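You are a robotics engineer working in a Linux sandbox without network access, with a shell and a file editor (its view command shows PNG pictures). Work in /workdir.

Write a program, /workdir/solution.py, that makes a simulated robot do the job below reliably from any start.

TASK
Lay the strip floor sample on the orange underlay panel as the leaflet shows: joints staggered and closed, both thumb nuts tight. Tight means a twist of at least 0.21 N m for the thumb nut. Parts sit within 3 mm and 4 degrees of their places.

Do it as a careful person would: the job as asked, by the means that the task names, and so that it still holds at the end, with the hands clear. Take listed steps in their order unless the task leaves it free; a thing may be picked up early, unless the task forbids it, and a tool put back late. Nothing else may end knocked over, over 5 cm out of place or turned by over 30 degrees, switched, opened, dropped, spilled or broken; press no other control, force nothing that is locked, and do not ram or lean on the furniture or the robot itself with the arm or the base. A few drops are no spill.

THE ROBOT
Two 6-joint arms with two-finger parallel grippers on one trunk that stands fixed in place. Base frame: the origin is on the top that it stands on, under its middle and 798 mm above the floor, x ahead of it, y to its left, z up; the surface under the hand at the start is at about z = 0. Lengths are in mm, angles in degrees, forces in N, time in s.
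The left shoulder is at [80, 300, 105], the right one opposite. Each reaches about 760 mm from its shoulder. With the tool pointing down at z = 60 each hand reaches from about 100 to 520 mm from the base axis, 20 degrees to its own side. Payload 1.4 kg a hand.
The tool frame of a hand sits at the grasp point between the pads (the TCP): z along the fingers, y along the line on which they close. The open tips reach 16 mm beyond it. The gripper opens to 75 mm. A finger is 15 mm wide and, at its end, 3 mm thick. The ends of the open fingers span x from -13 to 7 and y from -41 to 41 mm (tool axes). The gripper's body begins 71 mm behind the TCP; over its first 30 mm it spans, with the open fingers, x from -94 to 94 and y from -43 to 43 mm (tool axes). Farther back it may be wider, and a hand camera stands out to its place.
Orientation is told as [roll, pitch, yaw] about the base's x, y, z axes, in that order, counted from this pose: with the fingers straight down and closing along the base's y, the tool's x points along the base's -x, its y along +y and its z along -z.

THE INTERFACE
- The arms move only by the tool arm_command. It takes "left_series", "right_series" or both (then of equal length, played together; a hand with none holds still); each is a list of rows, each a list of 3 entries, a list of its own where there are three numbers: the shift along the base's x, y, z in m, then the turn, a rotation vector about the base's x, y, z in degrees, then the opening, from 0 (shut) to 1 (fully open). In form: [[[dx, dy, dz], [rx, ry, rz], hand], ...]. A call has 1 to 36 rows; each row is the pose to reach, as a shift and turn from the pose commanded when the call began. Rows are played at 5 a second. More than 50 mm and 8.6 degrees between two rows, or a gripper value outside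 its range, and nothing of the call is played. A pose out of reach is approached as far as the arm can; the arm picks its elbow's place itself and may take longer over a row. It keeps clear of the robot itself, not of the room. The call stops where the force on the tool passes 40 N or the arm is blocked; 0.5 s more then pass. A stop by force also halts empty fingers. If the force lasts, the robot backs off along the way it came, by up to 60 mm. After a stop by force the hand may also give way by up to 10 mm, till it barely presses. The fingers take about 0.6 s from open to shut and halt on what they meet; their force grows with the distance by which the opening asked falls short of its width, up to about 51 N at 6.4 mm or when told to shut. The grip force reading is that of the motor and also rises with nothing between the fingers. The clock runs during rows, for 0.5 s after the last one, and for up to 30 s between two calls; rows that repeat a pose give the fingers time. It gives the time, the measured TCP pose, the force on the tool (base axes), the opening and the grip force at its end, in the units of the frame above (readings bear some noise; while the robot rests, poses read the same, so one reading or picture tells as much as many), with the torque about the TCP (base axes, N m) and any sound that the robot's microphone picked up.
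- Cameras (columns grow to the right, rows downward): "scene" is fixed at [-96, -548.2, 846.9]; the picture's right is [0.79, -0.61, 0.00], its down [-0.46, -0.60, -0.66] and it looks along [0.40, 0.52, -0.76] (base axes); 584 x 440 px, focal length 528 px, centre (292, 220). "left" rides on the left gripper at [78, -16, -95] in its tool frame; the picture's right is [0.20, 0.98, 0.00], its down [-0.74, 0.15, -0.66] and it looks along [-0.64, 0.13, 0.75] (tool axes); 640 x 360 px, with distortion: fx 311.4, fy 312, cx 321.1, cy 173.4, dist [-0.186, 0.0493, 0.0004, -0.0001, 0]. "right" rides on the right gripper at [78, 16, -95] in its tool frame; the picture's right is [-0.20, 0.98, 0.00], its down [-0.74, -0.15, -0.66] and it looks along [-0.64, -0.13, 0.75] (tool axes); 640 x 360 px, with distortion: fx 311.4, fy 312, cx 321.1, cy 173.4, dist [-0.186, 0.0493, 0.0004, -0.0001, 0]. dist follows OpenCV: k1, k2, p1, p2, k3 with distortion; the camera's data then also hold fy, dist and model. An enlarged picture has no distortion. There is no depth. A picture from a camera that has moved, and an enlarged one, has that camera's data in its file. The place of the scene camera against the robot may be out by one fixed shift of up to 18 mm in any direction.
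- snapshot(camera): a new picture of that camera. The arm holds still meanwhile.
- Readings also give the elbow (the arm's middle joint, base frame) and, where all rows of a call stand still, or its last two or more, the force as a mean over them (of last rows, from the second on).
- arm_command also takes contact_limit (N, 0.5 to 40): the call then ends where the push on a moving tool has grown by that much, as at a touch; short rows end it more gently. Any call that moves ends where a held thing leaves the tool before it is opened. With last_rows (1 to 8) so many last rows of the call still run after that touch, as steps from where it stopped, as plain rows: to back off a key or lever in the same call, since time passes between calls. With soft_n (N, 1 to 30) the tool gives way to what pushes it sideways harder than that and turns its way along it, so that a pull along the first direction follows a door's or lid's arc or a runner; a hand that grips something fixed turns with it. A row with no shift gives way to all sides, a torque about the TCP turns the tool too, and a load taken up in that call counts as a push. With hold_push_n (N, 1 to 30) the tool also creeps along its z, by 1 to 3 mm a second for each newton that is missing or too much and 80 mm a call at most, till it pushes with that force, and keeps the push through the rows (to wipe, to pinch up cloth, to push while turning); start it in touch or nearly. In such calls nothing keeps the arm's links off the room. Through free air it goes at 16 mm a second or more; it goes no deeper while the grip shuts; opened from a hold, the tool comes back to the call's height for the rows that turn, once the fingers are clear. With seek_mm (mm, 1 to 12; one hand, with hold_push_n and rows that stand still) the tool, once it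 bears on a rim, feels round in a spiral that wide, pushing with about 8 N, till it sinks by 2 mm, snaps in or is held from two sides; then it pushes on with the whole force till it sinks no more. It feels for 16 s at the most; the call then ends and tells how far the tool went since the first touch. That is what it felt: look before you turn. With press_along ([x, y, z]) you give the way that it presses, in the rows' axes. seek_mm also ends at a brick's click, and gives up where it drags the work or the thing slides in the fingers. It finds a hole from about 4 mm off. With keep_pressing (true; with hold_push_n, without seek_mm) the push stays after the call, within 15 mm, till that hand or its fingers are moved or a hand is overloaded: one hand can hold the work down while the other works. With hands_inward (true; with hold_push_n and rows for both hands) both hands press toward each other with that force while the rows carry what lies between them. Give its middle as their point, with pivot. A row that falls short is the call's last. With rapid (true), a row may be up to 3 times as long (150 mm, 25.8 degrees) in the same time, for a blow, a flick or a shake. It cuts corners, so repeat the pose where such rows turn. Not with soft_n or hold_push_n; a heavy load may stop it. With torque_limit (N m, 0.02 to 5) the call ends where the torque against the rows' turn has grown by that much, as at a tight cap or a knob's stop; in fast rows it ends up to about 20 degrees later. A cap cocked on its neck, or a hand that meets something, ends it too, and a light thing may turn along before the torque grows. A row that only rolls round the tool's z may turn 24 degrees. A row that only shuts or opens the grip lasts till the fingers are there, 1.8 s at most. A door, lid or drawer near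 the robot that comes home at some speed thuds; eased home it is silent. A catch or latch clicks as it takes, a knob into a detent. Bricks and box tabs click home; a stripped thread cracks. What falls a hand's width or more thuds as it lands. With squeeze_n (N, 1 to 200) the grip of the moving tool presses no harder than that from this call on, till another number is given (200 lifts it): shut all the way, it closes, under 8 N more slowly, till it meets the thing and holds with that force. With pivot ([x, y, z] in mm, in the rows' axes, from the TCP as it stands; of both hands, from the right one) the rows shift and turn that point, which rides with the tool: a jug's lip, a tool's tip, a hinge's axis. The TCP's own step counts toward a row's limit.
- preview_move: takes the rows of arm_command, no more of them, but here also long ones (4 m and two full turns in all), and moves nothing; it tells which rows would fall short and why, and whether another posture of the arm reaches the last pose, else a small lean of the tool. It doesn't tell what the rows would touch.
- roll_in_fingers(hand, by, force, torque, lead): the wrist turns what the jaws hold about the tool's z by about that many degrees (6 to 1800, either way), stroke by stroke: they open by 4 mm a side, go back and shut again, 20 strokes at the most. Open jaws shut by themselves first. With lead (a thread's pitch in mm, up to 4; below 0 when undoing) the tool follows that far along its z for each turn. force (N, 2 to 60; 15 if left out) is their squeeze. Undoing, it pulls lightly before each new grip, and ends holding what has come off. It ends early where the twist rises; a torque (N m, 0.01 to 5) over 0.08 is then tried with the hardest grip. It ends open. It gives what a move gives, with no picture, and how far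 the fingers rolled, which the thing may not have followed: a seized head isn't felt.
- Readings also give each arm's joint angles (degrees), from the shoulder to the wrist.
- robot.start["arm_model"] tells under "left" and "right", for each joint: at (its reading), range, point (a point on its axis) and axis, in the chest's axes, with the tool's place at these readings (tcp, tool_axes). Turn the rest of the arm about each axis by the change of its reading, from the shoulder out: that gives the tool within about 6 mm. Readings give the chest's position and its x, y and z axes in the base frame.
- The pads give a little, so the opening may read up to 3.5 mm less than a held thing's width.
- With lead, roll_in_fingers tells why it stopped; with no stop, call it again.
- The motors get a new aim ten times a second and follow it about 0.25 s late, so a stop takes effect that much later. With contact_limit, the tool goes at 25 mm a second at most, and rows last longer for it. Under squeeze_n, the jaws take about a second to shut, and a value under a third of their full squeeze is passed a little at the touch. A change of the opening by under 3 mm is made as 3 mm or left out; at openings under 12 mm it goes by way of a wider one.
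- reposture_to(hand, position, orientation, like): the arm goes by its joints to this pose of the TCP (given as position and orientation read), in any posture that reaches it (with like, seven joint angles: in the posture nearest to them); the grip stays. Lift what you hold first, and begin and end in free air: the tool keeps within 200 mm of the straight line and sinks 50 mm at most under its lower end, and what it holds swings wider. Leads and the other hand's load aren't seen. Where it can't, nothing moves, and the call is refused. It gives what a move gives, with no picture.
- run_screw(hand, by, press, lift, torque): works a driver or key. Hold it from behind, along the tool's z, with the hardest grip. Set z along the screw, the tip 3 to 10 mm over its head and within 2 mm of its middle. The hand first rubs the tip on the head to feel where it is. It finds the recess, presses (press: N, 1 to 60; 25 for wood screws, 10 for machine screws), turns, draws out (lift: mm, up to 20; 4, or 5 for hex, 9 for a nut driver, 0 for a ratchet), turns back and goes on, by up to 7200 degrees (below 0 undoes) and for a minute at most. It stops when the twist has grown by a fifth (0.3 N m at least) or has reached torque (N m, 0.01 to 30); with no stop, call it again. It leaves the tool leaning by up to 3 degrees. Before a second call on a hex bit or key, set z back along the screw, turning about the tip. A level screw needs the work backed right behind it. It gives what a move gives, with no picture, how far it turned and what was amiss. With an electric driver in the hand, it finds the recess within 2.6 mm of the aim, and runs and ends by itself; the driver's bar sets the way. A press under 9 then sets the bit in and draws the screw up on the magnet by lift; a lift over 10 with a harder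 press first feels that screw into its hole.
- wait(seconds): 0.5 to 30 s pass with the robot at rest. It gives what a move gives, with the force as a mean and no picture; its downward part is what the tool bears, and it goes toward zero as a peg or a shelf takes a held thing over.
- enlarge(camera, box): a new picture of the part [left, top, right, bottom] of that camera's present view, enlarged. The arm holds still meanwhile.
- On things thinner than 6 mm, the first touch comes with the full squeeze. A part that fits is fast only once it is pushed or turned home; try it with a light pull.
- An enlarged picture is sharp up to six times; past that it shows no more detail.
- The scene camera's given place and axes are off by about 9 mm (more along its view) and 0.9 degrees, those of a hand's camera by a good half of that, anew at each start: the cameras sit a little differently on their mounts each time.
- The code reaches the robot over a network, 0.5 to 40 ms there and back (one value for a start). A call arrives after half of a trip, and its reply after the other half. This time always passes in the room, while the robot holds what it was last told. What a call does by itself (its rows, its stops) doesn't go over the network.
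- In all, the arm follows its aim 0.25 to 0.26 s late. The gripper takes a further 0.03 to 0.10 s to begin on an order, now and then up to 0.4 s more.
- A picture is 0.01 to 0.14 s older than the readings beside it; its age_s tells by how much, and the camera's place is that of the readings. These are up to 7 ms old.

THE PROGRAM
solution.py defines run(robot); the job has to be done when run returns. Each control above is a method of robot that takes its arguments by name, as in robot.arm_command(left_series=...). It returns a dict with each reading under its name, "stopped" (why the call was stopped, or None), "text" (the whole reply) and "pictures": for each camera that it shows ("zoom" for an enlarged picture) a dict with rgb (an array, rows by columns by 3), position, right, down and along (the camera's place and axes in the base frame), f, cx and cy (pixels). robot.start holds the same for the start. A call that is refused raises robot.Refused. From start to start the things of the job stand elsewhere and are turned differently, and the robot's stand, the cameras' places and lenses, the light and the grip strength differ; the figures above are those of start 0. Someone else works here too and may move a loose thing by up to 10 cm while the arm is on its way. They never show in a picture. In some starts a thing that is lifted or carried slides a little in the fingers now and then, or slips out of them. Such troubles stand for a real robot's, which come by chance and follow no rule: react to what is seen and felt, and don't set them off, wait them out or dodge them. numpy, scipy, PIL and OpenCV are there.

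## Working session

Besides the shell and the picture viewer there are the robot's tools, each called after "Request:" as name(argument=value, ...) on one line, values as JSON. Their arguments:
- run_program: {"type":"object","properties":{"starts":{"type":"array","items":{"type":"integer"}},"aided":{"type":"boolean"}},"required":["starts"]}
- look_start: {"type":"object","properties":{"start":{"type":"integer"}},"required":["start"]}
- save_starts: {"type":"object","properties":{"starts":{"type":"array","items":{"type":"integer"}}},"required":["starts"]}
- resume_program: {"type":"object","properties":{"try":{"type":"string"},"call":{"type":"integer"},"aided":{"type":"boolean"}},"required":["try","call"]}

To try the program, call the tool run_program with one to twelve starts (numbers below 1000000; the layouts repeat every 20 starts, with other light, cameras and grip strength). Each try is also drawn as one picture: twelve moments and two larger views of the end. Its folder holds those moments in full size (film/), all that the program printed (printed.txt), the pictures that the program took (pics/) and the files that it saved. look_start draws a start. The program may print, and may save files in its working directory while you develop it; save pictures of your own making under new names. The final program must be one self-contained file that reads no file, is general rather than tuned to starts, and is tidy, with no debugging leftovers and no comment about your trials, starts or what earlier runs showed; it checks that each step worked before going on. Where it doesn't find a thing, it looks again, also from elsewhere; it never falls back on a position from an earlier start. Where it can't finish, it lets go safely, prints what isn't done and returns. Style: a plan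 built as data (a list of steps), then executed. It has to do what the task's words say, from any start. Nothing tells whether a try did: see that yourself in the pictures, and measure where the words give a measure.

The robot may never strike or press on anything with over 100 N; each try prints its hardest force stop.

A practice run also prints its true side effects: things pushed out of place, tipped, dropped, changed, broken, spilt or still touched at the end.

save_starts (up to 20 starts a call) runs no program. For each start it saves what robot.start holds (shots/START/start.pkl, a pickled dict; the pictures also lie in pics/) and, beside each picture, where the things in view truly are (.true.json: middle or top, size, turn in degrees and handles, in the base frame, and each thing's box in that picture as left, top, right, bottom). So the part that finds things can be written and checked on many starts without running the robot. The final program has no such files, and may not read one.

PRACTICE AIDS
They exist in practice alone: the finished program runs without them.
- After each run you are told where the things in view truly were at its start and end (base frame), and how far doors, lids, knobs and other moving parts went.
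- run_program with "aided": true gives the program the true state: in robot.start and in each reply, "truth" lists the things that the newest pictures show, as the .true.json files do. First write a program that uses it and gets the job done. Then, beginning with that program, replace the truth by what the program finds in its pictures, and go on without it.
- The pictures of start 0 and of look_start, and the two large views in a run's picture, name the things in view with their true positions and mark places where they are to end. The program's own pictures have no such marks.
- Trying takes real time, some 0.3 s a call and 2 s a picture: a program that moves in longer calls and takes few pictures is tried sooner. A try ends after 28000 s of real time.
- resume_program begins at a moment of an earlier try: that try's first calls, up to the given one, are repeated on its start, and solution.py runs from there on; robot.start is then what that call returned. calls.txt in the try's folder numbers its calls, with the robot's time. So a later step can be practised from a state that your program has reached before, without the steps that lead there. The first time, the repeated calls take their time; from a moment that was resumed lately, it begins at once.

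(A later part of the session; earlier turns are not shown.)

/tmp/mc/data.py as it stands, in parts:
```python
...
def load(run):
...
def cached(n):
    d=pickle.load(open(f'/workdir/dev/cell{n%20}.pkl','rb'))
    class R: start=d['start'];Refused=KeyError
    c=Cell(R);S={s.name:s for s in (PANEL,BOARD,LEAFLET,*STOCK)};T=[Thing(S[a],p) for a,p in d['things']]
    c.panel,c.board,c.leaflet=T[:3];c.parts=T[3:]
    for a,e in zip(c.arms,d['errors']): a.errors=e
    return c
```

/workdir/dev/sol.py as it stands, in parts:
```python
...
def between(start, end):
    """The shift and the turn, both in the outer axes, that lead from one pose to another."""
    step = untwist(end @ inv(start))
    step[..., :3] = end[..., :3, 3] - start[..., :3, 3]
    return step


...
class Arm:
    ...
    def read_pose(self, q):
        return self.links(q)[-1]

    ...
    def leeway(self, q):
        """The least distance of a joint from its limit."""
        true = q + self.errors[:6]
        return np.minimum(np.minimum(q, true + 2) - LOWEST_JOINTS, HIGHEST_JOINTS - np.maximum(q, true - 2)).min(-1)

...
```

```bash
cd /workdir/dev; cat > r3.py <<'E'
from rc import *
import sys
np.set_printoptions(precision=1,suppress=True,linewidth=200)
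c=cached(0);A={a.name:a for a in c.arms}
M=pickle.load(open(sorted(glob.glob(f'/workdir/runs/*_start{sys.argv[1]}/mot.pkl'))[-1],'rb'))
for m in M:
    if float(sys.argv[2])<m['clock']<float(sys.argv[3]):
        a=A[m['arm']];print(m['arm'][0],m['clock'],len(m['rows']),m['rows'][-1],'minq3',m['rows'][:,2].min().round(),'lee',a.leeway(m['rows']).min().round(),'err',between(a.read_pose(m['rows'][-1]),a.read_pose(m['q'])),m['force'],m['width'],m['stopped'] and m['stopped'][:50],m['opt'] or '')
E
python3 r3.py 304 1120 1215; echo; python3 r3.py 312 1175 1260
```

```text
l 1120.5 10 [  6.1  36.9  79.4  61.5  30.5 -84.5] minq3 79.0 lee 26.0 err [-0.5  0.2  0.7  0.   0.  -0.1] [-1.6, 0.2, -0.6] 43.1 None 
l 1121.7 2 [  6.1  36.8  79.5  61.5  30.5 -84.4] minq3 79.0 lee 26.0 err [-0.3 -0.2  0.3  0.   0.1  0.2] [-1.8, 0.4, 0.1] 28.0 None 
l 1122.8 3 [  6.1  36.   76.2  65.6  30.5 -84.5] minq3 76.0 lee 22.0 err [-1.8 -0.2 -5.1 -0.1  1.   0.1] [-0.5, -0.5, -1.4] 28.0 None 
l 1126.3 14 [-25.6  41.1  56.3  65.   24.7 -54.2] minq3 52.0 lee 16.0 err [-2.2  0.9 -2.3  0.3  0.7 -0.1] [-0.4, 0.3, -0.1] 28.0 None 
l 1128.2 6 [-29.8  38.8  60.5  65.3  26.1 -58.6] minq3 52.0 lee 19.0 err [-1.3 -0.8 -5.9 -0.   0.7 -0.3] [1.9, -0.6, 0.2] 28.0 None 
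l 1130.8 10 [-29.8  38.7  62.5  63.4  26.1 -58.6] minq3 62.0 lee 24.0 err [-0.4 -0.6 -4.5 -0.3  0.8 -0.1] [-1.3, 0.3, -2.1] 26.9 None 
l 1133.3 10 [-29.8  38.7  62.5  63.4  26.1 -58.6] minq3 62.0 lee 24.0 err [-0.7 -1.1 -4.5 -0.3  0.4  0.1] [0.3, 1.0, -2.6] 26.9 None 
l 1135.8 10 [-29.8  38.7  62.5  63.4  26.1 -58.6] minq3 62.0 lee 24.0 err [-0.4 -0.6 -4.5 -0.3  0.3  0.1] [0.2, 0.8, -2.7] 26.9 None 
l 1138.3 10 [-29.8  38.7  62.5  63.4  26.1 -58.6] minq3 62.0 lee 24.0 err [-0.5 -0.6 -4.1 -0.2  0.6  0.3] [1.1, -0.7, -2.6] 26.9 None 
l 1141.3 12 [-29.8  38.8  60.7  65.1  26.1 -58.6] minq3 60.0 lee 23.0 err [ -1.3  -0.7 -10.5   0.1   1.2   0.3] [1.5, -0.4, -5.8] 26.9 None 
l 1143.8 10 [-29.8  38.7  62.6  63.3  26.1 -58.6] minq3 62.0 lee 24.0 err [-1.4 -0.7 -3.4  0.1  0.8 -0.2] [1.4, -0.9, -1.3] 26.9 None 
l 1146.3 10 [-29.8  38.7  62.6  63.3  26.1 -58.6] minq3 62.0 lee 24.0 err [-1.2 -0.3 -3.3  0.   0.5 -0.2] [1.6, -1.7, -1.9] 26.9 None 
l 1148.8 10 [-29.8  38.7  62.6  63.3  26.1 -58.6] minq3 62.0 lee 24.0 err [-0.8  0.2 -3.1 -0.   0.4 -0.1] [4.4, -1.9, -2.8] 26.9 None 
l 1151.5 10 [-29.8  38.7  62.6  63.3  26.1 -58.6] minq3 62.0 lee 24.0 err [-1.2 -0.7 -3.   0.1  0.4 -0.2] [3.5, -2.2, -2.6] 26.9 None 
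l 1154.4 12 [-29.8  38.6  64.1  61.9  26.1 -58.6] minq3 63.0 lee 25.0 err [-0.9 -0.   2.3  0.2  0.1 -0.2] [-0.6, 0.6, -4.3] 26.9 None 
l 1158.2 16 [-19.2  42.   58.4  68.9 -27.8  65.6] minq3 58.0 lee 19.0 err [ 0.5  2.   2.5 -0.4  1.2 -0.4] [-4.9, -0.7, -6.0] 26.9 None 
l 1161.6 14 [-18.6  44.3  50.   76.4 -28.8  66.5] minq3 50.0 lee 11.0 err [  1.6   0.2 -13.9   0.2   2.8  -1.4] [-0.4, -2.2, -9.7] 26.9 None 
l 1164.9 14 [-18.6  43.6  55.1  72.  -28.8  66.5] minq3 50.0 lee 12.0 err [ 1.3  0.7  1.  -1.2  2.  -0.2] [0.0, -1.7, -4.0] 26.9 None 
l 1166.0 2 [-18.6  43.6  55.1  72.  -28.8  66.5] minq3 55.0 lee 16.0 err [ 2.1  1.9  7.1 -1.5  1.3 -0. ] [0.7, -0.9, 0.3] 38.9 None 
l 1167.2 3 [-17.7  46.2  46.8  78.8 -30.7  67.3] minq3 47.0 lee 9.0 err [ 3.3  2.1 15.8 -1.9  0.4  0.2] [-1.3, 0.3, -0.5] 38.9 None 
l 1172.2 22 [-27.7  42.4  53.9  70.6  20.3 -57.7] minq3 43.0 lee 7.0 err [-0.7  0.5 -3.2 -0.6 -3.1  0.6] [0.4, -0.6, 0.2] 38.9 None 
l 1175.0 11 [-27.7  42.2  56.7  68.1  20.3 -57.7] minq3 56.0 lee 19.0 err [ 0.9 -1.   1.9 -0.9 -4.   0.5] [-0.1, 0.1, 0.3] 38.9 None 
l 1176.1 2 [-27.7  42.2  56.7  68.1  20.3 -57.7] minq3 57.0 lee 20.0 err [ 0.1  0.   1.9 -0.7 -3.8  0.4] [1.0, -0.2, 1.2] 28.6 None 
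l 1179.1 12 [-22.4  37.7  64.8  58.4 -14.1  32.7] minq3 57.0 lee 20.0 err [ 0.8 -0.4  1.9 -3.6  0.6  1.1] [-1.9, 2.0, 0.1] 28.6 None {'torque_limit': 0.25}
l 1180.2 2 [-22.4  37.7  64.8  58.4 -14.1  32.7] minq3 65.0 lee 30.0 err [ 1.3 -0.3  2.4 -3.5  0.6  1.1] [-0.6, 0.4, -0.9] 39.5 None 
l 1183.1 12 [-27.7  42.2  56.8  68.   20.3 -57.7] minq3 57.0 lee 20.0 err [ 1.2  0.2  3.2 -1.  -3.8  0.3] [-2.0, 2.3, -1.0] 39.5 None 
l 1185.6 10 [-27.7  42.2  56.8  68.   20.3 -57.7] minq3 56.0 lee 20.0 err [ 1.7 -0.6  3.  -1.2 -3.9  0.5] [0.2, 0.3, -0.5] 39.5 None 
l 1186.8 2 [-27.7  42.2  56.8  68.   20.3 -57.7] minq3 57.0 lee 20.0 err [ 0.8  0.6  3.  -0.7 -3.6  0.6] [-1.1, 0.2, 1.2] 28.6 None 
l 1189.7 12 [-22.4  37.7  64.9  58.4 -14.1  32.7] minq3 57.0 lee 20.0 err [ 1.2 -1.2  3.2 -4.1  0.4  1.3] [0.5, -0.4, 0.2] 28.6 None {'torque_limit': 0.25}
l 1190.8 2 [-22.4  37.7  64.9  58.4 -14.1  32.7] minq3 65.0 lee 30.0 err [ 1.  -0.7  3.2 -3.8  0.6  0.7] [-1.3, 0.7, -0.4] 39.5 None 
l 1193.8 12 [-27.7  42.2  56.8  68.   20.3 -57.7] minq3 57.0 lee 20.0 err [ 1.4  0.5  3.3 -1.1 -4.4  0.6] [2.2, -0.9, 0.6] 39.5 None 
l 1196.3 10 [-27.7  42.3  56.8  68.   20.3 -57.7] minq3 56.0 lee 20.0 err [ 1.6 -1.   2.6 -1.  -3.9  0.6] [1.7, 0.4, 0.5] 39.5 None 
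l 1197.4 2 [-27.7  42.3  56.8  68.   20.3 -57.7] minq3 57.0 lee 20.0 err [ 0.7  0.5  2.5 -0.6 -3.8  0.7] [1.4, -0.8, 1.5] 28.6 None 
l 1200.4 12 [-22.4  37.8  64.9  58.3 -14.1  32.6] minq3 57.0 lee 20.0 err [ 1.9 -0.   2.1 -3.9  0.6  0.5] [-2.5, 0.5, 0.0] 28.6 None {'torque_limit': 0.25}
l 1201.5 2 [-22.4  37.8  64.9  58.3 -14.1  32.6] minq3 65.0 lee 30.0 err [ 1.9  0.2  2.4 -4.1  0.6  0.5] [-1.1, 0.2, 0.0] 39.5 None 
l 1204.4 12 [-27.7  42.2  56.9  67.9  20.3 -57.7] minq3 57.0 lee 20.0 err [ 1.6 -0.4  2.4 -1.3 -4.   0.5] [2.2, -1.7, 0.2] 39.5 None 
l 1207.0 10 [-27.7  42.2  56.9  67.9  20.3 -57.7] minq3 56.0 lee 20.0 err [-0.1  0.2  1.6 -1.  -3.9  0.7] [-0.8, 0.9, 0.5] 39.5 None 
l 1208.1 2 [-27.7  42.2  56.9  67.9  20.3 -57.7] minq3 57.0 lee 20.0 err [ 0.   0.3  1.6 -1.  -3.9  0.7] [0.2, -0.8, 0.3] 28.6 None 
l 1211.0 12 [-22.4  37.8  65.   58.2 -14.1  32.6] minq3 57.0 lee 20.0 err [ 0.8 -0.2  1.6 -3.8  0.7  1.1] [1.3, -1.2, 0.8] 28.6 None {'torque_limit': 0.25}
l 1212.1 2 [-22.4  37.8  65.   58.2 -14.1  32.6] minq3 65.0 lee 30.0 err [ 1.2 -0.4  2.1 -3.8  0.7  1.1] [-0.9, 0.5, -0.4] 39.5 None 

r 1177.4 12 [ 27.   49.5  46.1  61.4 -23.4  43.2] minq3 46.0 lee 24.0 err [ 0.4  1.8  2.3 -0.5 -0.   0.3] [1.2, 0.6, 0.0] 26.9 None 
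r 1178.1 1 [ 27.3  51.2  40.   65.8 -23.8  43. ] minq3 40.0 lee 18.0 err [ 0.3  0.5  1.2 -0.5 -0.   0.2] [-4.7, -3.5, -1.3] 26.9 None 
r 1181.9 16 [ 20.2  53.8  33.8  67.6  21.6 -26.9] minq3 30.0 lee 8.0 err [-1.4 -0.4 -5.2 -1.  -0.4 -0. ] [3.8, 1.2, 0.2] 26.9 None 
r 1183.8 6 [ 17.7  50.   43.5  63.3  22.3 -29.5] minq3 29.0 lee 7.0 err [-3.2 -2.2 -9.3 -1.4  0.3 -0.3] [-3.2, -1.6, -2.9] 26.9 None 
r 1186.4 10 [ 17.7  49.5  46.3  61.   22.3 -29.5] minq3 46.0 lee 24.0 err [-1.3 -0.7 -4.4 -0.8 -0.1 -0. ] [0.8, 0.2, -0.6] 26.9 None 
r 1188.9 10 [ 17.7  49.5  46.3  61.   22.3 -29.5] minq3 46.0 lee 24.0 err [-1.  -1.1 -4.2 -0.9  0.1  0.1] [1.4, 1.4, -0.8] 26.9 None 
r 1191.4 10 [ 17.7  49.5  46.3  61.   22.3 -29.5] minq3 46.0 lee 24.0 err [-1.  -1.2 -4.4 -0.6 -0.1 -0.1] [0.3, -0.4, -0.8] 26.9 None 
r 1194.0 10 [ 17.7  49.5  46.3  61.   22.3 -29.5] minq3 46.0 lee 24.0 err [-1.1 -1.3 -4.2 -0.6  0.2  0.1] [1.6, 0.5, -0.7] 26.9 None 
r 1196.9 12 [ 17.7  50.   43.9  63.   22.3 -29.5] minq3 43.0 lee 21.0 err [ 1.3  0.9  3.4  0.6 -0.4 -0.1] [1.4, 0.8, 0.0] 26.9 None 
r 1199.4 10 [ 17.7  49.5  46.4  60.9  22.3 -29.5] minq3 46.0 lee 24.0 err [ 1.5  1.   5.2  0.6 -0.4 -0. ] [-0.1, -0.4, -1.3] 26.9 None 
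r 1202.0 10 [ 17.7  49.5  46.4  60.9  22.3 -29.5] minq3 46.0 lee 24.0 err [ 0.3  0.5  2.1  0.2 -0.1  0.1] [-5.6, -1.5, -1.8] 26.9 None 
r 1204.5 10 [ 17.7  49.5  46.4  60.9  22.3 -29.5] minq3 46.0 lee 24.0 err [ 0.5 -0.1  0.8  0.1 -0.1  0. ] [0.5, 0.7, -1.6] 26.9 None 
r 1207.0 10 [ 17.7  49.5  46.4  60.9  22.3 -29.5] minq3 46.0 lee 24.0 err [ 0.6  0.7  0.7  0.1 -0.1 -0.1] [0.4, 0.7, -0.7] 26.9 None 
r 1210.2 13 [ 17.7  49.2  48.3  59.3  22.3 -29.5] minq3 47.0 lee 25.0 err [-0.9  0.5  1.8  0.1 -0.1  0. ] [-0.5, -0.4, -0.5] 26.9 None 
r 1213.0 11 [ 26.7  49.9  46.9  60.7 -22.3  43.7] minq3 47.0 lee 25.0 err [-0.7 -1.4  1.6 -0.3  0.4  0.1] [-4.5, -3.1, -1.3] 26.5 None 
r 1215.7 11 [ 26.6  50.6  43.7  63.6 -22.4  43.5] minq3 43.0 lee 21.0 err [ 0.3  0.1 -4.9 -0.3  0.6 -0.6] [0.3, -0.4, -3.0] 26.9 None 
r 1218.5 11 [ 26.6  50.3  45.8  61.9 -22.4  43.5] minq3 45.0 lee 23.0 err [ 0.1 -0.1  0.7 -0.4  0.2 -0.3] [-0.5, -0.3, -0.3] 26.9 None 
r 1219.6 2 [ 26.6  50.3  45.8  61.9 -22.4  43.5] minq3 46.0 lee 24.0 err [ 1.4  0.3  2.6 -0.4  0.  -0.1] [-1.0, -0.3, -1.1] 38.6 None 
r 1220.8 3 [ 26.7  52.5  38.3  67.4 -22.7  43.6] minq3 38.0 lee 16.0 err [ 1.1  0.   5.8 -0.3 -0.5 -0.1] [-0.6, -0.5, -0.5] 38.6 None 
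r 1224.8 17 [ 17.6  48.2  48.1  58.9  23.1 -29.3] minq3 26.0 lee 4.0 err [ 1.1  0.5  4.8  0.5 -2.2 -0.2] [-0.3, -0.8, 0.2] 38.6 None 
r 1227.7 11 [ 17.5  47.5  51.8  56.   23.2 -29.3] minq3 51.0 lee 29.0 err [ 1.  -0.4  1.6  0.5 -1.7 -0.3] [-0.2, 0.2, -0.2] 38.6 None 
r 1228.8 2 [ 17.5  47.5  51.8  56.   23.2 -29.3] minq3 52.0 lee 30.0 err [-0.4  0.5  1.4  0.8 -1.3 -0.3] [1.4, 0.4, 0.6] 28.5 None 
r 1230.7 7 [23.2 40.8 64.5 43.2 -5.3 13.7] minq3 52.0 lee 30.0 err [-0.3  0.9  1.8 -0.4 -1.4  0.4] [2.9, 1.2, 0.1] 28.5 None {'torque_limit': 0.25}
r 1231.8 2 [23.2 40.8 64.5 43.2 -5.3 13.7] minq3 65.0 lee 43.0 err [ 0.7  0.4  1.3 -0.2 -1.4  0.3] [0.4, -0.4, 0.1] 39.4 None 
r 1233.8 7 [ 17.5  47.5  51.9  56.   23.2 -29.3] minq3 52.0 lee 30.0 err [ 0.8  0.1  2.2  0.4 -2.  -0.3] [-0.1, -0.6, 0.7] 39.4 None 
r 1236.3 10 [ 17.5  47.5  51.9  56.   23.2 -29.3] minq3 51.0 lee 29.0 err [ 1.4 -0.1  2.3  0.6 -1.8 -0.2] [0.2, -0.5, 0.1] 39.4 None 
r 1237.5 2 [ 17.5  47.5  51.9  56.   23.2 -29.3] minq3 52.0 lee 30.0 err [ 0.2  0.6  2.2  0.8 -1.5 -0.2] [1.0, -0.1, -0.1] 28.5 None 
r 1239.4 7 [23.2 40.8 64.5 43.1 -5.3 13.7] minq3 52.0 lee 30.0 err [ 0.2  0.9  1.9 -0.4 -1.6  0.4] [-3.2, -2.1, 0.3] 28.5 None {'torque_limit': 0.25}
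r 1240.5 2 [23.2 40.8 64.5 43.1 -5.3 13.7] minq3 65.0 lee 43.0 err [ 0.8 -0.7  1.9 -0.8 -1.7  0.1] [-0.2, -0.4, -0.6] 39.4 None 
r 1242.5 7 [ 17.5  47.5  51.9  55.9  23.2 -29.3] minq3 52.0 lee 30.0 err [ 0.5 -0.1  2.6  0.4 -1.8 -0.5] [-3.1, 0.1, -0.4] 39.4 None 
r 1245.1 10 [ 17.4  47.4  52.1  55.9  23.2 -29.4] minq3 52.0 lee 30.0 err [ 0.8  0.2  2.1  0.6 -1.8 -0.2] [0.7, 0.4, 0.8] 39.4 None 
r 1246.2 2 [ 17.4  47.4  52.1  55.9  23.2 -29.4] minq3 52.0 lee 30.0 err [-0.7  0.9  1.6  0.9 -1.4  0. ] [-0.7, 0.3, -0.1] 28.5 None 
r 1248.1 7 [23.1 40.7 64.7 43.  -5.3 13.6] minq3 52.0 lee 30.0 err [-0.5  1.   1.5 -0.4 -1.5  0.6] [-4.1, -1.5, 0.0] 28.5 None {'torque_limit': 0.25}
r 1249.3 2 [23.1 40.7 64.7 43.  -5.3 13.6] minq3 65.0 lee 43.0 err [ 1.  -0.1  1.6 -0.8 -1.6  0.3] [-0.4, -0.8, 0.0] 39.4 None 
r 1251.3 7 [ 17.4  47.4  52.1  55.8  23.2 -29.4] minq3 52.0 lee 30.0 err [-0.7  1.9  2.1  0.5 -1.8 -0.1] [-5.5, -1.6, -1.6] 39.4 None 
r 1253.8 10 [ 17.4  47.4  52.1  55.8  23.2 -29.4] minq3 52.0 lee 30.0 err [ 1.  -0.7  1.3  0.6 -1.8  0. ] [0.3, 0.4, -0.2] 39.4 None 
r 1255.0 2 [ 17.4  47.4  52.1  55.8  23.2 -29.4] minq3 52.0 lee 30.0 err [-0.8  0.3  1.2  0.8 -1.3  0. ] [-0.5, 0.4, 0.0] 28.5 None 
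r 1256.9 7 [23.1 40.7 64.8 43.  -5.3 13.6] minq3 52.0 lee 30.0 err [-0.8  0.5  1.3 -0.3 -1.1  0.7] [-2.6, -1.9, 0.2] 28.5 None {'torque_limit': 0.25}
r 1258.0 2 [23.1 40.7 64.8 43.  -5.3 13.6] minq3 65.0 lee 43.0 err [-0.6  0.2  1.5 -0.4 -1.2  0.4] [-1.7, -0.9, -0.4] 39.4 None 
```

```bash
cd /workdir; dev/lg 307 'tighten|stroke ' | sed -n '/STEP row 4, left/,/STEP row 4, right/p' | head -75; cd dev; python3 r3.py 307 530 545;  python3 r3.py 307 585 605
```

```text
STEP row 4, left strip
move short strip left 14.2 True [-14.13 0. 19.86 0. -30. 0. ]
[46] inspect short strip s0.75 e[0.74 0.65] n232 [-0.84 0.67 -1.49 -2.06 -2.03 0.56] [0.81 0.8 0.5 ] t 534.2
move short strip left 5.5 False [14.93 0. 22.56 0. -36. 0. ]
[47] last short strip s0.81 e[0.33 0.57] n44 [0.77 -1.59 0.56 0.37 0.3 -0.48] 0.69 t 539.5
 glide left [-2.51 -1.02 -23.79 -0.19 -0.58 -0.37] [-0.1, -0.4, 0.3]
 glide left [-3.1 -0.87 -37.88 -0.06 -0.53 -0.33] [0.1, -2.9, 0.6]
TROUBLE row 4, left strip the fingers don't get down round the short strip
[48] refind panel s0.78 e[0.73 0.8 ] n1429 [-0.73 0.18 -0.35 0.17 -0.05 -0.16] t 585.6
move short strip left 13.8 False [-5.07 0. 22.56 0. -36. 0. ]
[49] inspect short strip s0.76 e[0.73 0.67] n194 [-0.66 2.35 0.6 -0.51 -0.9 0.66] [0.83 0.83 0.7 ] t 608.3
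move short strip left 5.5 False [4.93 0. 22.56 0. -36. 0. ]
[50] last short strip s0.84 e[0.33 0.66] n50 [1.09 -1.79 -0.89 -0.22 -0.09 -0.08] 0.58 t 613.0
 glide left [-0.99 -0.74 -20.28 0.03 0.05 -0.23] [0.0, -0.9, 0.9]
 glide left [-0.84 -1.13 -35.98 0.03 0.05 -0.23] [-1.1, 0.3, 1.0]
TROUBLE row 4, left strip the fingers don't get down round the short strip
[51] refind panel s0.77 e[0.72 0.79] n1439 [0.49 0.66 -0.36 0.17 0.02 0.14] t 657.5
move short strip left 16.7 True [-14.13 0. 19.86 0. -30. 0. ]
[52] inspect short strip s0.74 e[0.73 0.8 ] n239 [-1.35 1.21 -0.03 -0.54 0.79 0.1 ] [0.8 0.8 0.65] t 674.5
move short strip left 6.8 False [4.93 0. 19.56 0. -36. 0. ]
[53] last short strip s0.82 e[0.33 0.68] n47 [0.72 -0.03 -1.86 -0.02 -0.21 0.44] 0.6 t 678.0
 glide left [0.81 -1.05 -15.11 0.14 -0. 0.31] [-0.2, -0.9, 0.0]
 glide left [1.24 -1.23 -30.81 0.01 -0.04 0.27] [-1.7, 0.8, -0.2]
TROUBLE row 4, left strip the fingers don't get down round the short strip
[54] refind panel s0.77 e[0.7 0.71] n1297 [-0.59 -0.61 -0.26 0.21 0.11 -0.1 ] t 728.0
move short strip left 11.0 False [4.93 0. 22.56 0. -36. 0. ]
[55] inspect short strip s0.81 e[0.79 0.77] n239 [-0.19 0.14 -1.07 0.35 0.04 0.36] [0.79 0.8 0.66] t 739.6
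move short strip left 9.7 False [4.93 0. 22.56 0. -36. 0. ]
[56] last short strip s0.86 e[0.33 0.65] n50 [1.25 -0.64 -0.31 0.01 -0.13 -0.18] 0.6 t 743.7
 glide left [-0.01 -0.96 -12.06 -0.56 -0.19 -0.49] [0.4, -0.8, 0.3]
 glide left [-0.41 -1.05 -35.39 -0.58 -0.28 -0.44] [0.0, 0.6, 0.7]
TROUBLE row 4, left strip the fingers don't get down round the short strip
[57] refind panel s0.81 e[0.79 0.86] n1532 [0.55 -0.06 0.35 0.16 0.05 0.08] t 785.9
move short strip left 17.7 True [-14.13 0. 19.86 0. -30. 0. ]
[58] inspect short strip s0.80 e[0.86 0.82] n203 [-0.95 0.89 0.75 -0.29 0.56 -0.15] [0.84 0.84 0.65] t 800.5
move short strip right 18.8 True [-24.98 0. 19.15 -37.42 0. 176.07]
[59] last short strip s0.93 e[0.75 0.47] n49 [2.38 -0.27 0.94 -0.3 -0.26 0.08] 0.67 t 814.3
 glide right [0.8 -0.2 -0.7 -0.39 -0.09 0.06] [-0.2, 0.8, 0.3]
 glide right [0.08 0.26 0.12 0. -0.19 -0.04] [-0.1, 1.0, -0.1]
width 49.3 51.0
 glide right [-0.94 0.01 1.92 -0.12 -0.25 -0. ] [0.0, -0.8, -1.5]
[60] held short strip s0.93 e[0.7 0.33] n39 [0.74 0.18 0.28 -0.08 -0.78 -0.46] t 827.4
 glide right [0.44 0.95 2. 0.23 -0.21 -0.13] [0.1, 0.0, -2.4]
 settle right [0.77 -0.04 1.09 0.02 -0.17 0.06]
 glide right [-0.07 0.09 -0.35 0.18 0.08 -0.12] [0.2, -0.4, -0.6]
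 glide right [-0.22 0.32 0.67 -0.24 -0.23 -0.02] [-0.2, 1.1, -1.1]
move short strip right 9.1 False [21.1 -0. 19.61 18.82 -0. 179.01]
[61] inspect short strip s0.68 e[0.88 0.67] n221 [0.12 -1.04 -0.61 0.13 -0.37 0.47] [0.75 0.75 0.61] t 843.1
move short strip right 11.2 False [21.1 -0. 19.61 18.82 -0. 179.01]
[62] last short strip s0.91 e[0.76 0.81] n86 [-0.82 -0.3 -0.5 -0.17 0.06 0.14] 0.65 t 846.4
 glide right [0.18 0.1 -0.94 -0.25 0.02 0.14] [-0.3, 1.0, 0.2]
 glide right [0.03 0.15 0.75 -0.15 -0. 0.14] [1.3, 0.2, -0.4]
width 49.0 50.8
 glide right [1.88 -0.81 1.34 -0.14 -0.49 0.05] [0.0, -0.4, -0.6]
sighting 0.94 [25. 25. 40.]
[63] panel panel s0.78 e[0.57 0.33] n95 [-0.02 0.52 -0.64 -0.04 0.18 0. ] t 859.9
[64] held short strip s0.90 e[0.75 0.87] n65 [-0.36 0.07 0.26 0.02 0.32 0.25] t 859.9
lean 0.0
 glide right [0.99 0.73 1.24 0.34 -0.14 0.18] [0.0, -0.1, -1.2]
 settle right [0.08 0.14 1.5 -0.06 -0.23 0.15]
 settle right [1.2 0.53 1.94 0.34 -0.03 -0.3 ]
 settle right [-0.22 0.42 0.39 -0.06 -0.13 0.07]
 glide right [-0.93 -0.25 -1.93 -0.06 0.25 0.14] [-0.3, 0.4, 0.7]
[65] held short strip s0.90 e[0.78 0.87] n65 [0.26 -0.06 0.17 -0.03 -0.06 0.02] t 874.8
down at [2.51 1.01 1.12 0.22 -0.01 -0.13]
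 glide right [0.39 -0.73 1.31 0. 0. -0.1 ] [-0.2, 0.2, -0.7]
push right 72 [0. -34.77 22.97 7.85 -7.85 89.75]
 glide right [-0.53 -0.05 -0.4 0.04 0.08 0.03] [0.6, 0.1, 0.9]
 glide right [2.88 -0.7 -0.03 0.18 -0.57 0.04] [-0.8, 0.7, 0.9]
 glide right [-0.37 -0.73 3.16 0.17 -0.48 0.14] [0.4, 0.3, -0.3]
[66] panel panel s0.89 e[0.9 0.87] n226 [0.13 0.22 0.23 -0.14 0.03 -0.18] t 893.5
[67] laid short strip s0.77 e[0.71 0.81] n112 [-0.44 -0.14 0.07 -0.01 0.02 0.01] t 893.5
laid at [2.07 -0.14 0.07 -0.01 0.02 0.01]
CHECKPOINT call 453 row 4, right strip t 894.6
STEP row 4, right strip
l 532.2 27 [-66.4  42.8  58.3  56.9 -15.3 -70.5] minq3 54.0 lee 26.0 err [ 1.3 -1.8 -0.1 -0.  -0.1 -0.2] [-0.1, -0.2, 0.2] 74.9 None 
l 534.2 7 [-63.2  63.1  26.3  81.  -28.6 -97. ] minq3 26.0 lee 4.0 err [ 0.  -0.1  1.8 -0.1 -0.4 -0.3] [0.5, 0.5, 0.1] 74.9 None 
l 539.5 24 [-78.6  45.7  57.7  38.2  -2.3  25.2] minq3 25.0 lee 3.0 err [0.9 1.4 9.4 0.6 0.3 0.2] [0.6, -0.1, -0.1] 63.0 None 
l 540.7 4 [-78.9  46.1  60.2  35.5  -1.9  25.5] minq3 56.0 lee 34.0 err [ 3.1  1.6 23.6  0.2  0.6  0.3] [-0.1, -0.4, 0.3] 63.0 None 
l 542.2 14 [-79.   46.7  63.6  31.6  -1.9  25.4] minq3 56.0 lee 34.0 err [ 3.9  1.8 37.7  0.1  0.5  0.3] [0.1, -2.9, 0.6] 63.0 None 
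l 543.3 2 [-79.   46.7  63.6  31.6  -1.9  25.4] minq3 64.0 lee 42.0 err [ 3.9  2.  36.2  0.2  0.5  0.4] [0.6, -0.3, 0.6] 69.8 None 
l 544.7 4 [-78.4  46.7  49.6  45.9  -2.4  25.3] minq3 50.0 lee 28.0 err [ 3.7  1.1 36.   0.2  0.3  0.2] [-0.6, 5.3, -2.1] 69.8 None 
r 585.6 5 [  27.8   -7.2  113.    73.1  -44.  -104.2] minq3 104.0 lee 8.0 err [ 0.2  1.  -0.6 -0.2 -0.4  0.2] [-0.4, -0.3, 0.9] 74.9 None 
r 592.1 12 [ -55.    -8.    88.    62.     0.  -104.1] minq3 88.0 lee 14.0 err [-1.5  1.6 -0.   0.1  0.1  0.1] [-0.1, 2.6, -3.1] 74.9 None 
l 599.9 36 [-58.1  37.2  54.6  61.1 -11.8  72.4] minq3 55.0 lee 16.0 err [ 0.6  1.   1.3 -0.1  0.1  0.2] [-3.1, 3.5, -1.5] 74.9 None 
l 602.0 8 [-76.8  44.7  49.   61.  -13.7 101.9] minq3 49.0 lee 16.0 err [ 0.8  1.1  4.3 -0.2  0.   0. ] [-0.2, 0.9, -1.1] 74.9 None 
```

```bash
cd /workdir; dev/lg 302 'tighten' | grep -B14 -A6 "TROUBLE"; 
```

```text
 glide right [-0.83 0.77 0.58 0.02 0.1 0.11] [0.6, -0.1, 0.2]
 settle right [0.29 0.23 1.6 -0.17 -0.2 0.07]
 settle right [-0.31 -1.04 -0.47 0.1 -0.01 0.02]
 glide right [3.73 -0.49 -0.46 0.03 -0.61 -0.32] [-0.3, 0.9, -0.3]
 glide right [-0.07 0.12 0.55 -0.18 -0.01 -0.24] [0.8, 1.0, 0.1]
[32] panel panel s0.91 e[0.91 0.86] n261 [1.08 0.51 0.2 -0.08 -0.01 0. ] t 411.8
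[33] laid long strip s0.72 e[0.55 0.69] n142 [0.45 -0.46 -0.11 -0.05 -0.01 -0.18] t 411.8
laid at [-0.15 -0.46 -0.11 -0.05 -0.01 -0.18]
CHECKPOINT call 204 row 3, left strip t 412.8
STEP row 3, left strip
move long strip left 4.8 False [-32.14 0. 19.88 0. -18. 0. ]
[34] inspect long strip s0.82 e[0.56 0.65] n233 [-1.1 -0.25 0.47 0.04 0.3 0.09] [0.87 0.87 0.66] t 424.6
move long strip left 4.7 False [-32.14 0. 19.88 0. -18. 0. ]
[35] last long strip s0.14 e[0.13 0.74] n107 [1.67 -0. 0.31 0.05 -0.1 -0.33] 0.14 t 427.6
TROUBLE row 3, left strip the long strip isn't where it was
[36] refind panel s0.77 e[0.74 0.87] n1387 [-0.89 0.49 -0.17 -0.02 0.22 0.28] t 468.4
move long strip right 5.5 False [2.14 -0. 19.88 28.16 -0. 177.78]
[37] inspect long strip s0.79 e[0.6 0.7] n240 [0.89 -0.35 0.27 -0.2 0.91 -0.15] [0.88 0.88 0.7 ] t 479.7
move long strip right 5.0 False [2.14 -0. 19.88 28.16 -0. 177.78]
[38] last long strip s0.87 e[0.83 0.33] n70 [-0.78 -0.3 -1. 0.45 -0.13 0.1 ] 0.66 t 483.6
 glide right [0.54 1.25 2.27 0.07 -0.05 -0.1 ] [0.1, 0.7, -0.2]
--
 settle left [0.5 -0.3 1.25 -0.38 -0.22 -0.03]
 settle left [0.52 -0.29 0.31 -0.04 -0.1 -0.1 ]
 glide left [-0.67 0.45 -1.32 0.07 0.19 0.14] [-0.6, 0.4, -0.9]
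 glide left [0.11 -0.63 2.61 -0.35 -0.36 0.05] [-0.3, 0.4, -2.3]
 settle left [0.59 -0.22 2.65 -0.38 -0.22 -0.03]
 settle left [0.31 -0.44 2.67 -0.32 -0.14 -0.12]
 settle left [-0.25 -0.96 2.38 -0.25 -0.06 0.1 ]
TRUE thumb nut [-89.3 -100.6 55. ] -67.0 0 panel [385.0, -167.0] -91.0
 glide left [-0.06 -0.67 -3.34 0.15 0.13 0.04] [-0.9, 0.7, -1.0]
TRUE thumb nut [-89.3 -100.6 55. ] -67.0 0 panel [385.0, -167.0] -91.0
first turn 210.0 [-64. 40. 59. 82. -4. 97.] [2.1, -3.1, 0.1] [1.02 0.38 -0.42 -1.26 -2.33 150.67]
TRUE thumb nut [-89.3 -100.6 55. ] 84.0 0 panel [385.0, -167.0] -91.0
 glide left [2.88 2.7 5.25 -1.88 -1.73 -0.38] [-0.4, 0.7, -4.2]
 glide left [2.49 2.97 -0.78 -1.27 -1.37 -0.13] [2.0, -4.8, 0.7]
TROUBLE left thumb nut the way is out of the left arm's reach
[90] refind panel s0.74 e[0.85 0.64] n864 [1.87 -1.24 -0.58 -0.01 0.14 0.84] t 968.0
strokes right 180 [0.03 0.04 21.64 -6.28 -3.63 -119.87]
[91] nut thumb nut s0.83 e[0.33 0.33] n54 [-0.42 -1.04 -0.41 0.01 -0.02 -0. ] 47.2 t 971.2
 glide right [0.03 0.22 0.27 0.1 -0.1 0.05] [-0.1, 0.7, -1.6]
stroke 0 179.7 [-0.04, -0.02, 0.03] 26.9 None
 glide right [-0.18 0.12 1.1 0.18 -0.16 0.24] [0.2, -1.1, 0.2]
--
TRUE thumb nut [-89.8 -100.4 48. ] 260.0 0 panel [382.0, -170.0] -89.0
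TRUE thumb nut [93.3 -100.6 61. ] 144.0 2 panel [382.0, -170.0] -89.0
 glide right [-2.09 0.16 -2.21 -0.04 0.47 -0.04] [0.0, 0.4, 0.9]
TRUE thumb nut [-89.8 -100.4 48. ] 260.0 0 panel [382.0, -170.0] -89.0
TRUE thumb nut [93.3 -98.6 57. ] 144.0 2 panel [382.0, -170.0] -89.0
first turn 165.0 [20. -2. 120. 72. -31. 96.] [-1.2, -1.9, -1.6] [0.83 2.3 -1.97 0.93 0.28 -165.12]
TRUE thumb nut [-89.8 -100.4 48. ] 260.0 0 panel [382.0, -170.0] -89.0
TRUE thumb nut [90.3 -100.6 55. ] -9.0 0 panel [382.0, -170.0] -89.0
 glide right [0.4 -0.31 5.76 0.23 -0.81 0.61] [-1.9, -1.3, -5.5]
 glide right [-0.12 -0.19 0.01 0.13 -0.67 0.2 ] [-1.6, -0.2, -1.6]
 glide right [0.09 -0.52 -1.18 0.32 -0.6 0.03] [0.6, -0.7, -1.0]
strokes right 225 [-0.87 -0.5 21. -0. -0. -150. ]
[104] nut thumb nut s0.82 e[0.33 0.33] n51 [0.43 0.27 0.16 -0.04 0.02 -0. ] 48.2 t 1252.9
 glide right [3.29 3.89 -9.12 -0.19 1.24 -0.62] [-1.6, 0.1, 6.7]
TROUBLE right thumb nut the fingers slipped off the thumb nut
[105] refind panel s0.74 e[0.85 0.85] n994 [1.44 -3.56 -0.57 0.05 0.44 0.29] t 1306.4
strokes right 180 [0.04 0.03 21.64 -7.85 -2.1 -149.82]
[106] nut thumb nut s0.88 e[0.33 0.33] n54 [-0.12 1.02 1.06 -0.08 0.05 -0. ] 48.1 t 1309.8
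 glide right [-0.49 -0.53 -0.39 0.15 -0.1 -0.06] [0.3, 0.2, 0.8]
stroke 0 179.4 [0.0, 0.04, 0.02] 28.3 None
 glide right [0.08 -0.58 0.71 0.07 -0.37 0.1 ] [0.6, -0.3, 0.0]
```

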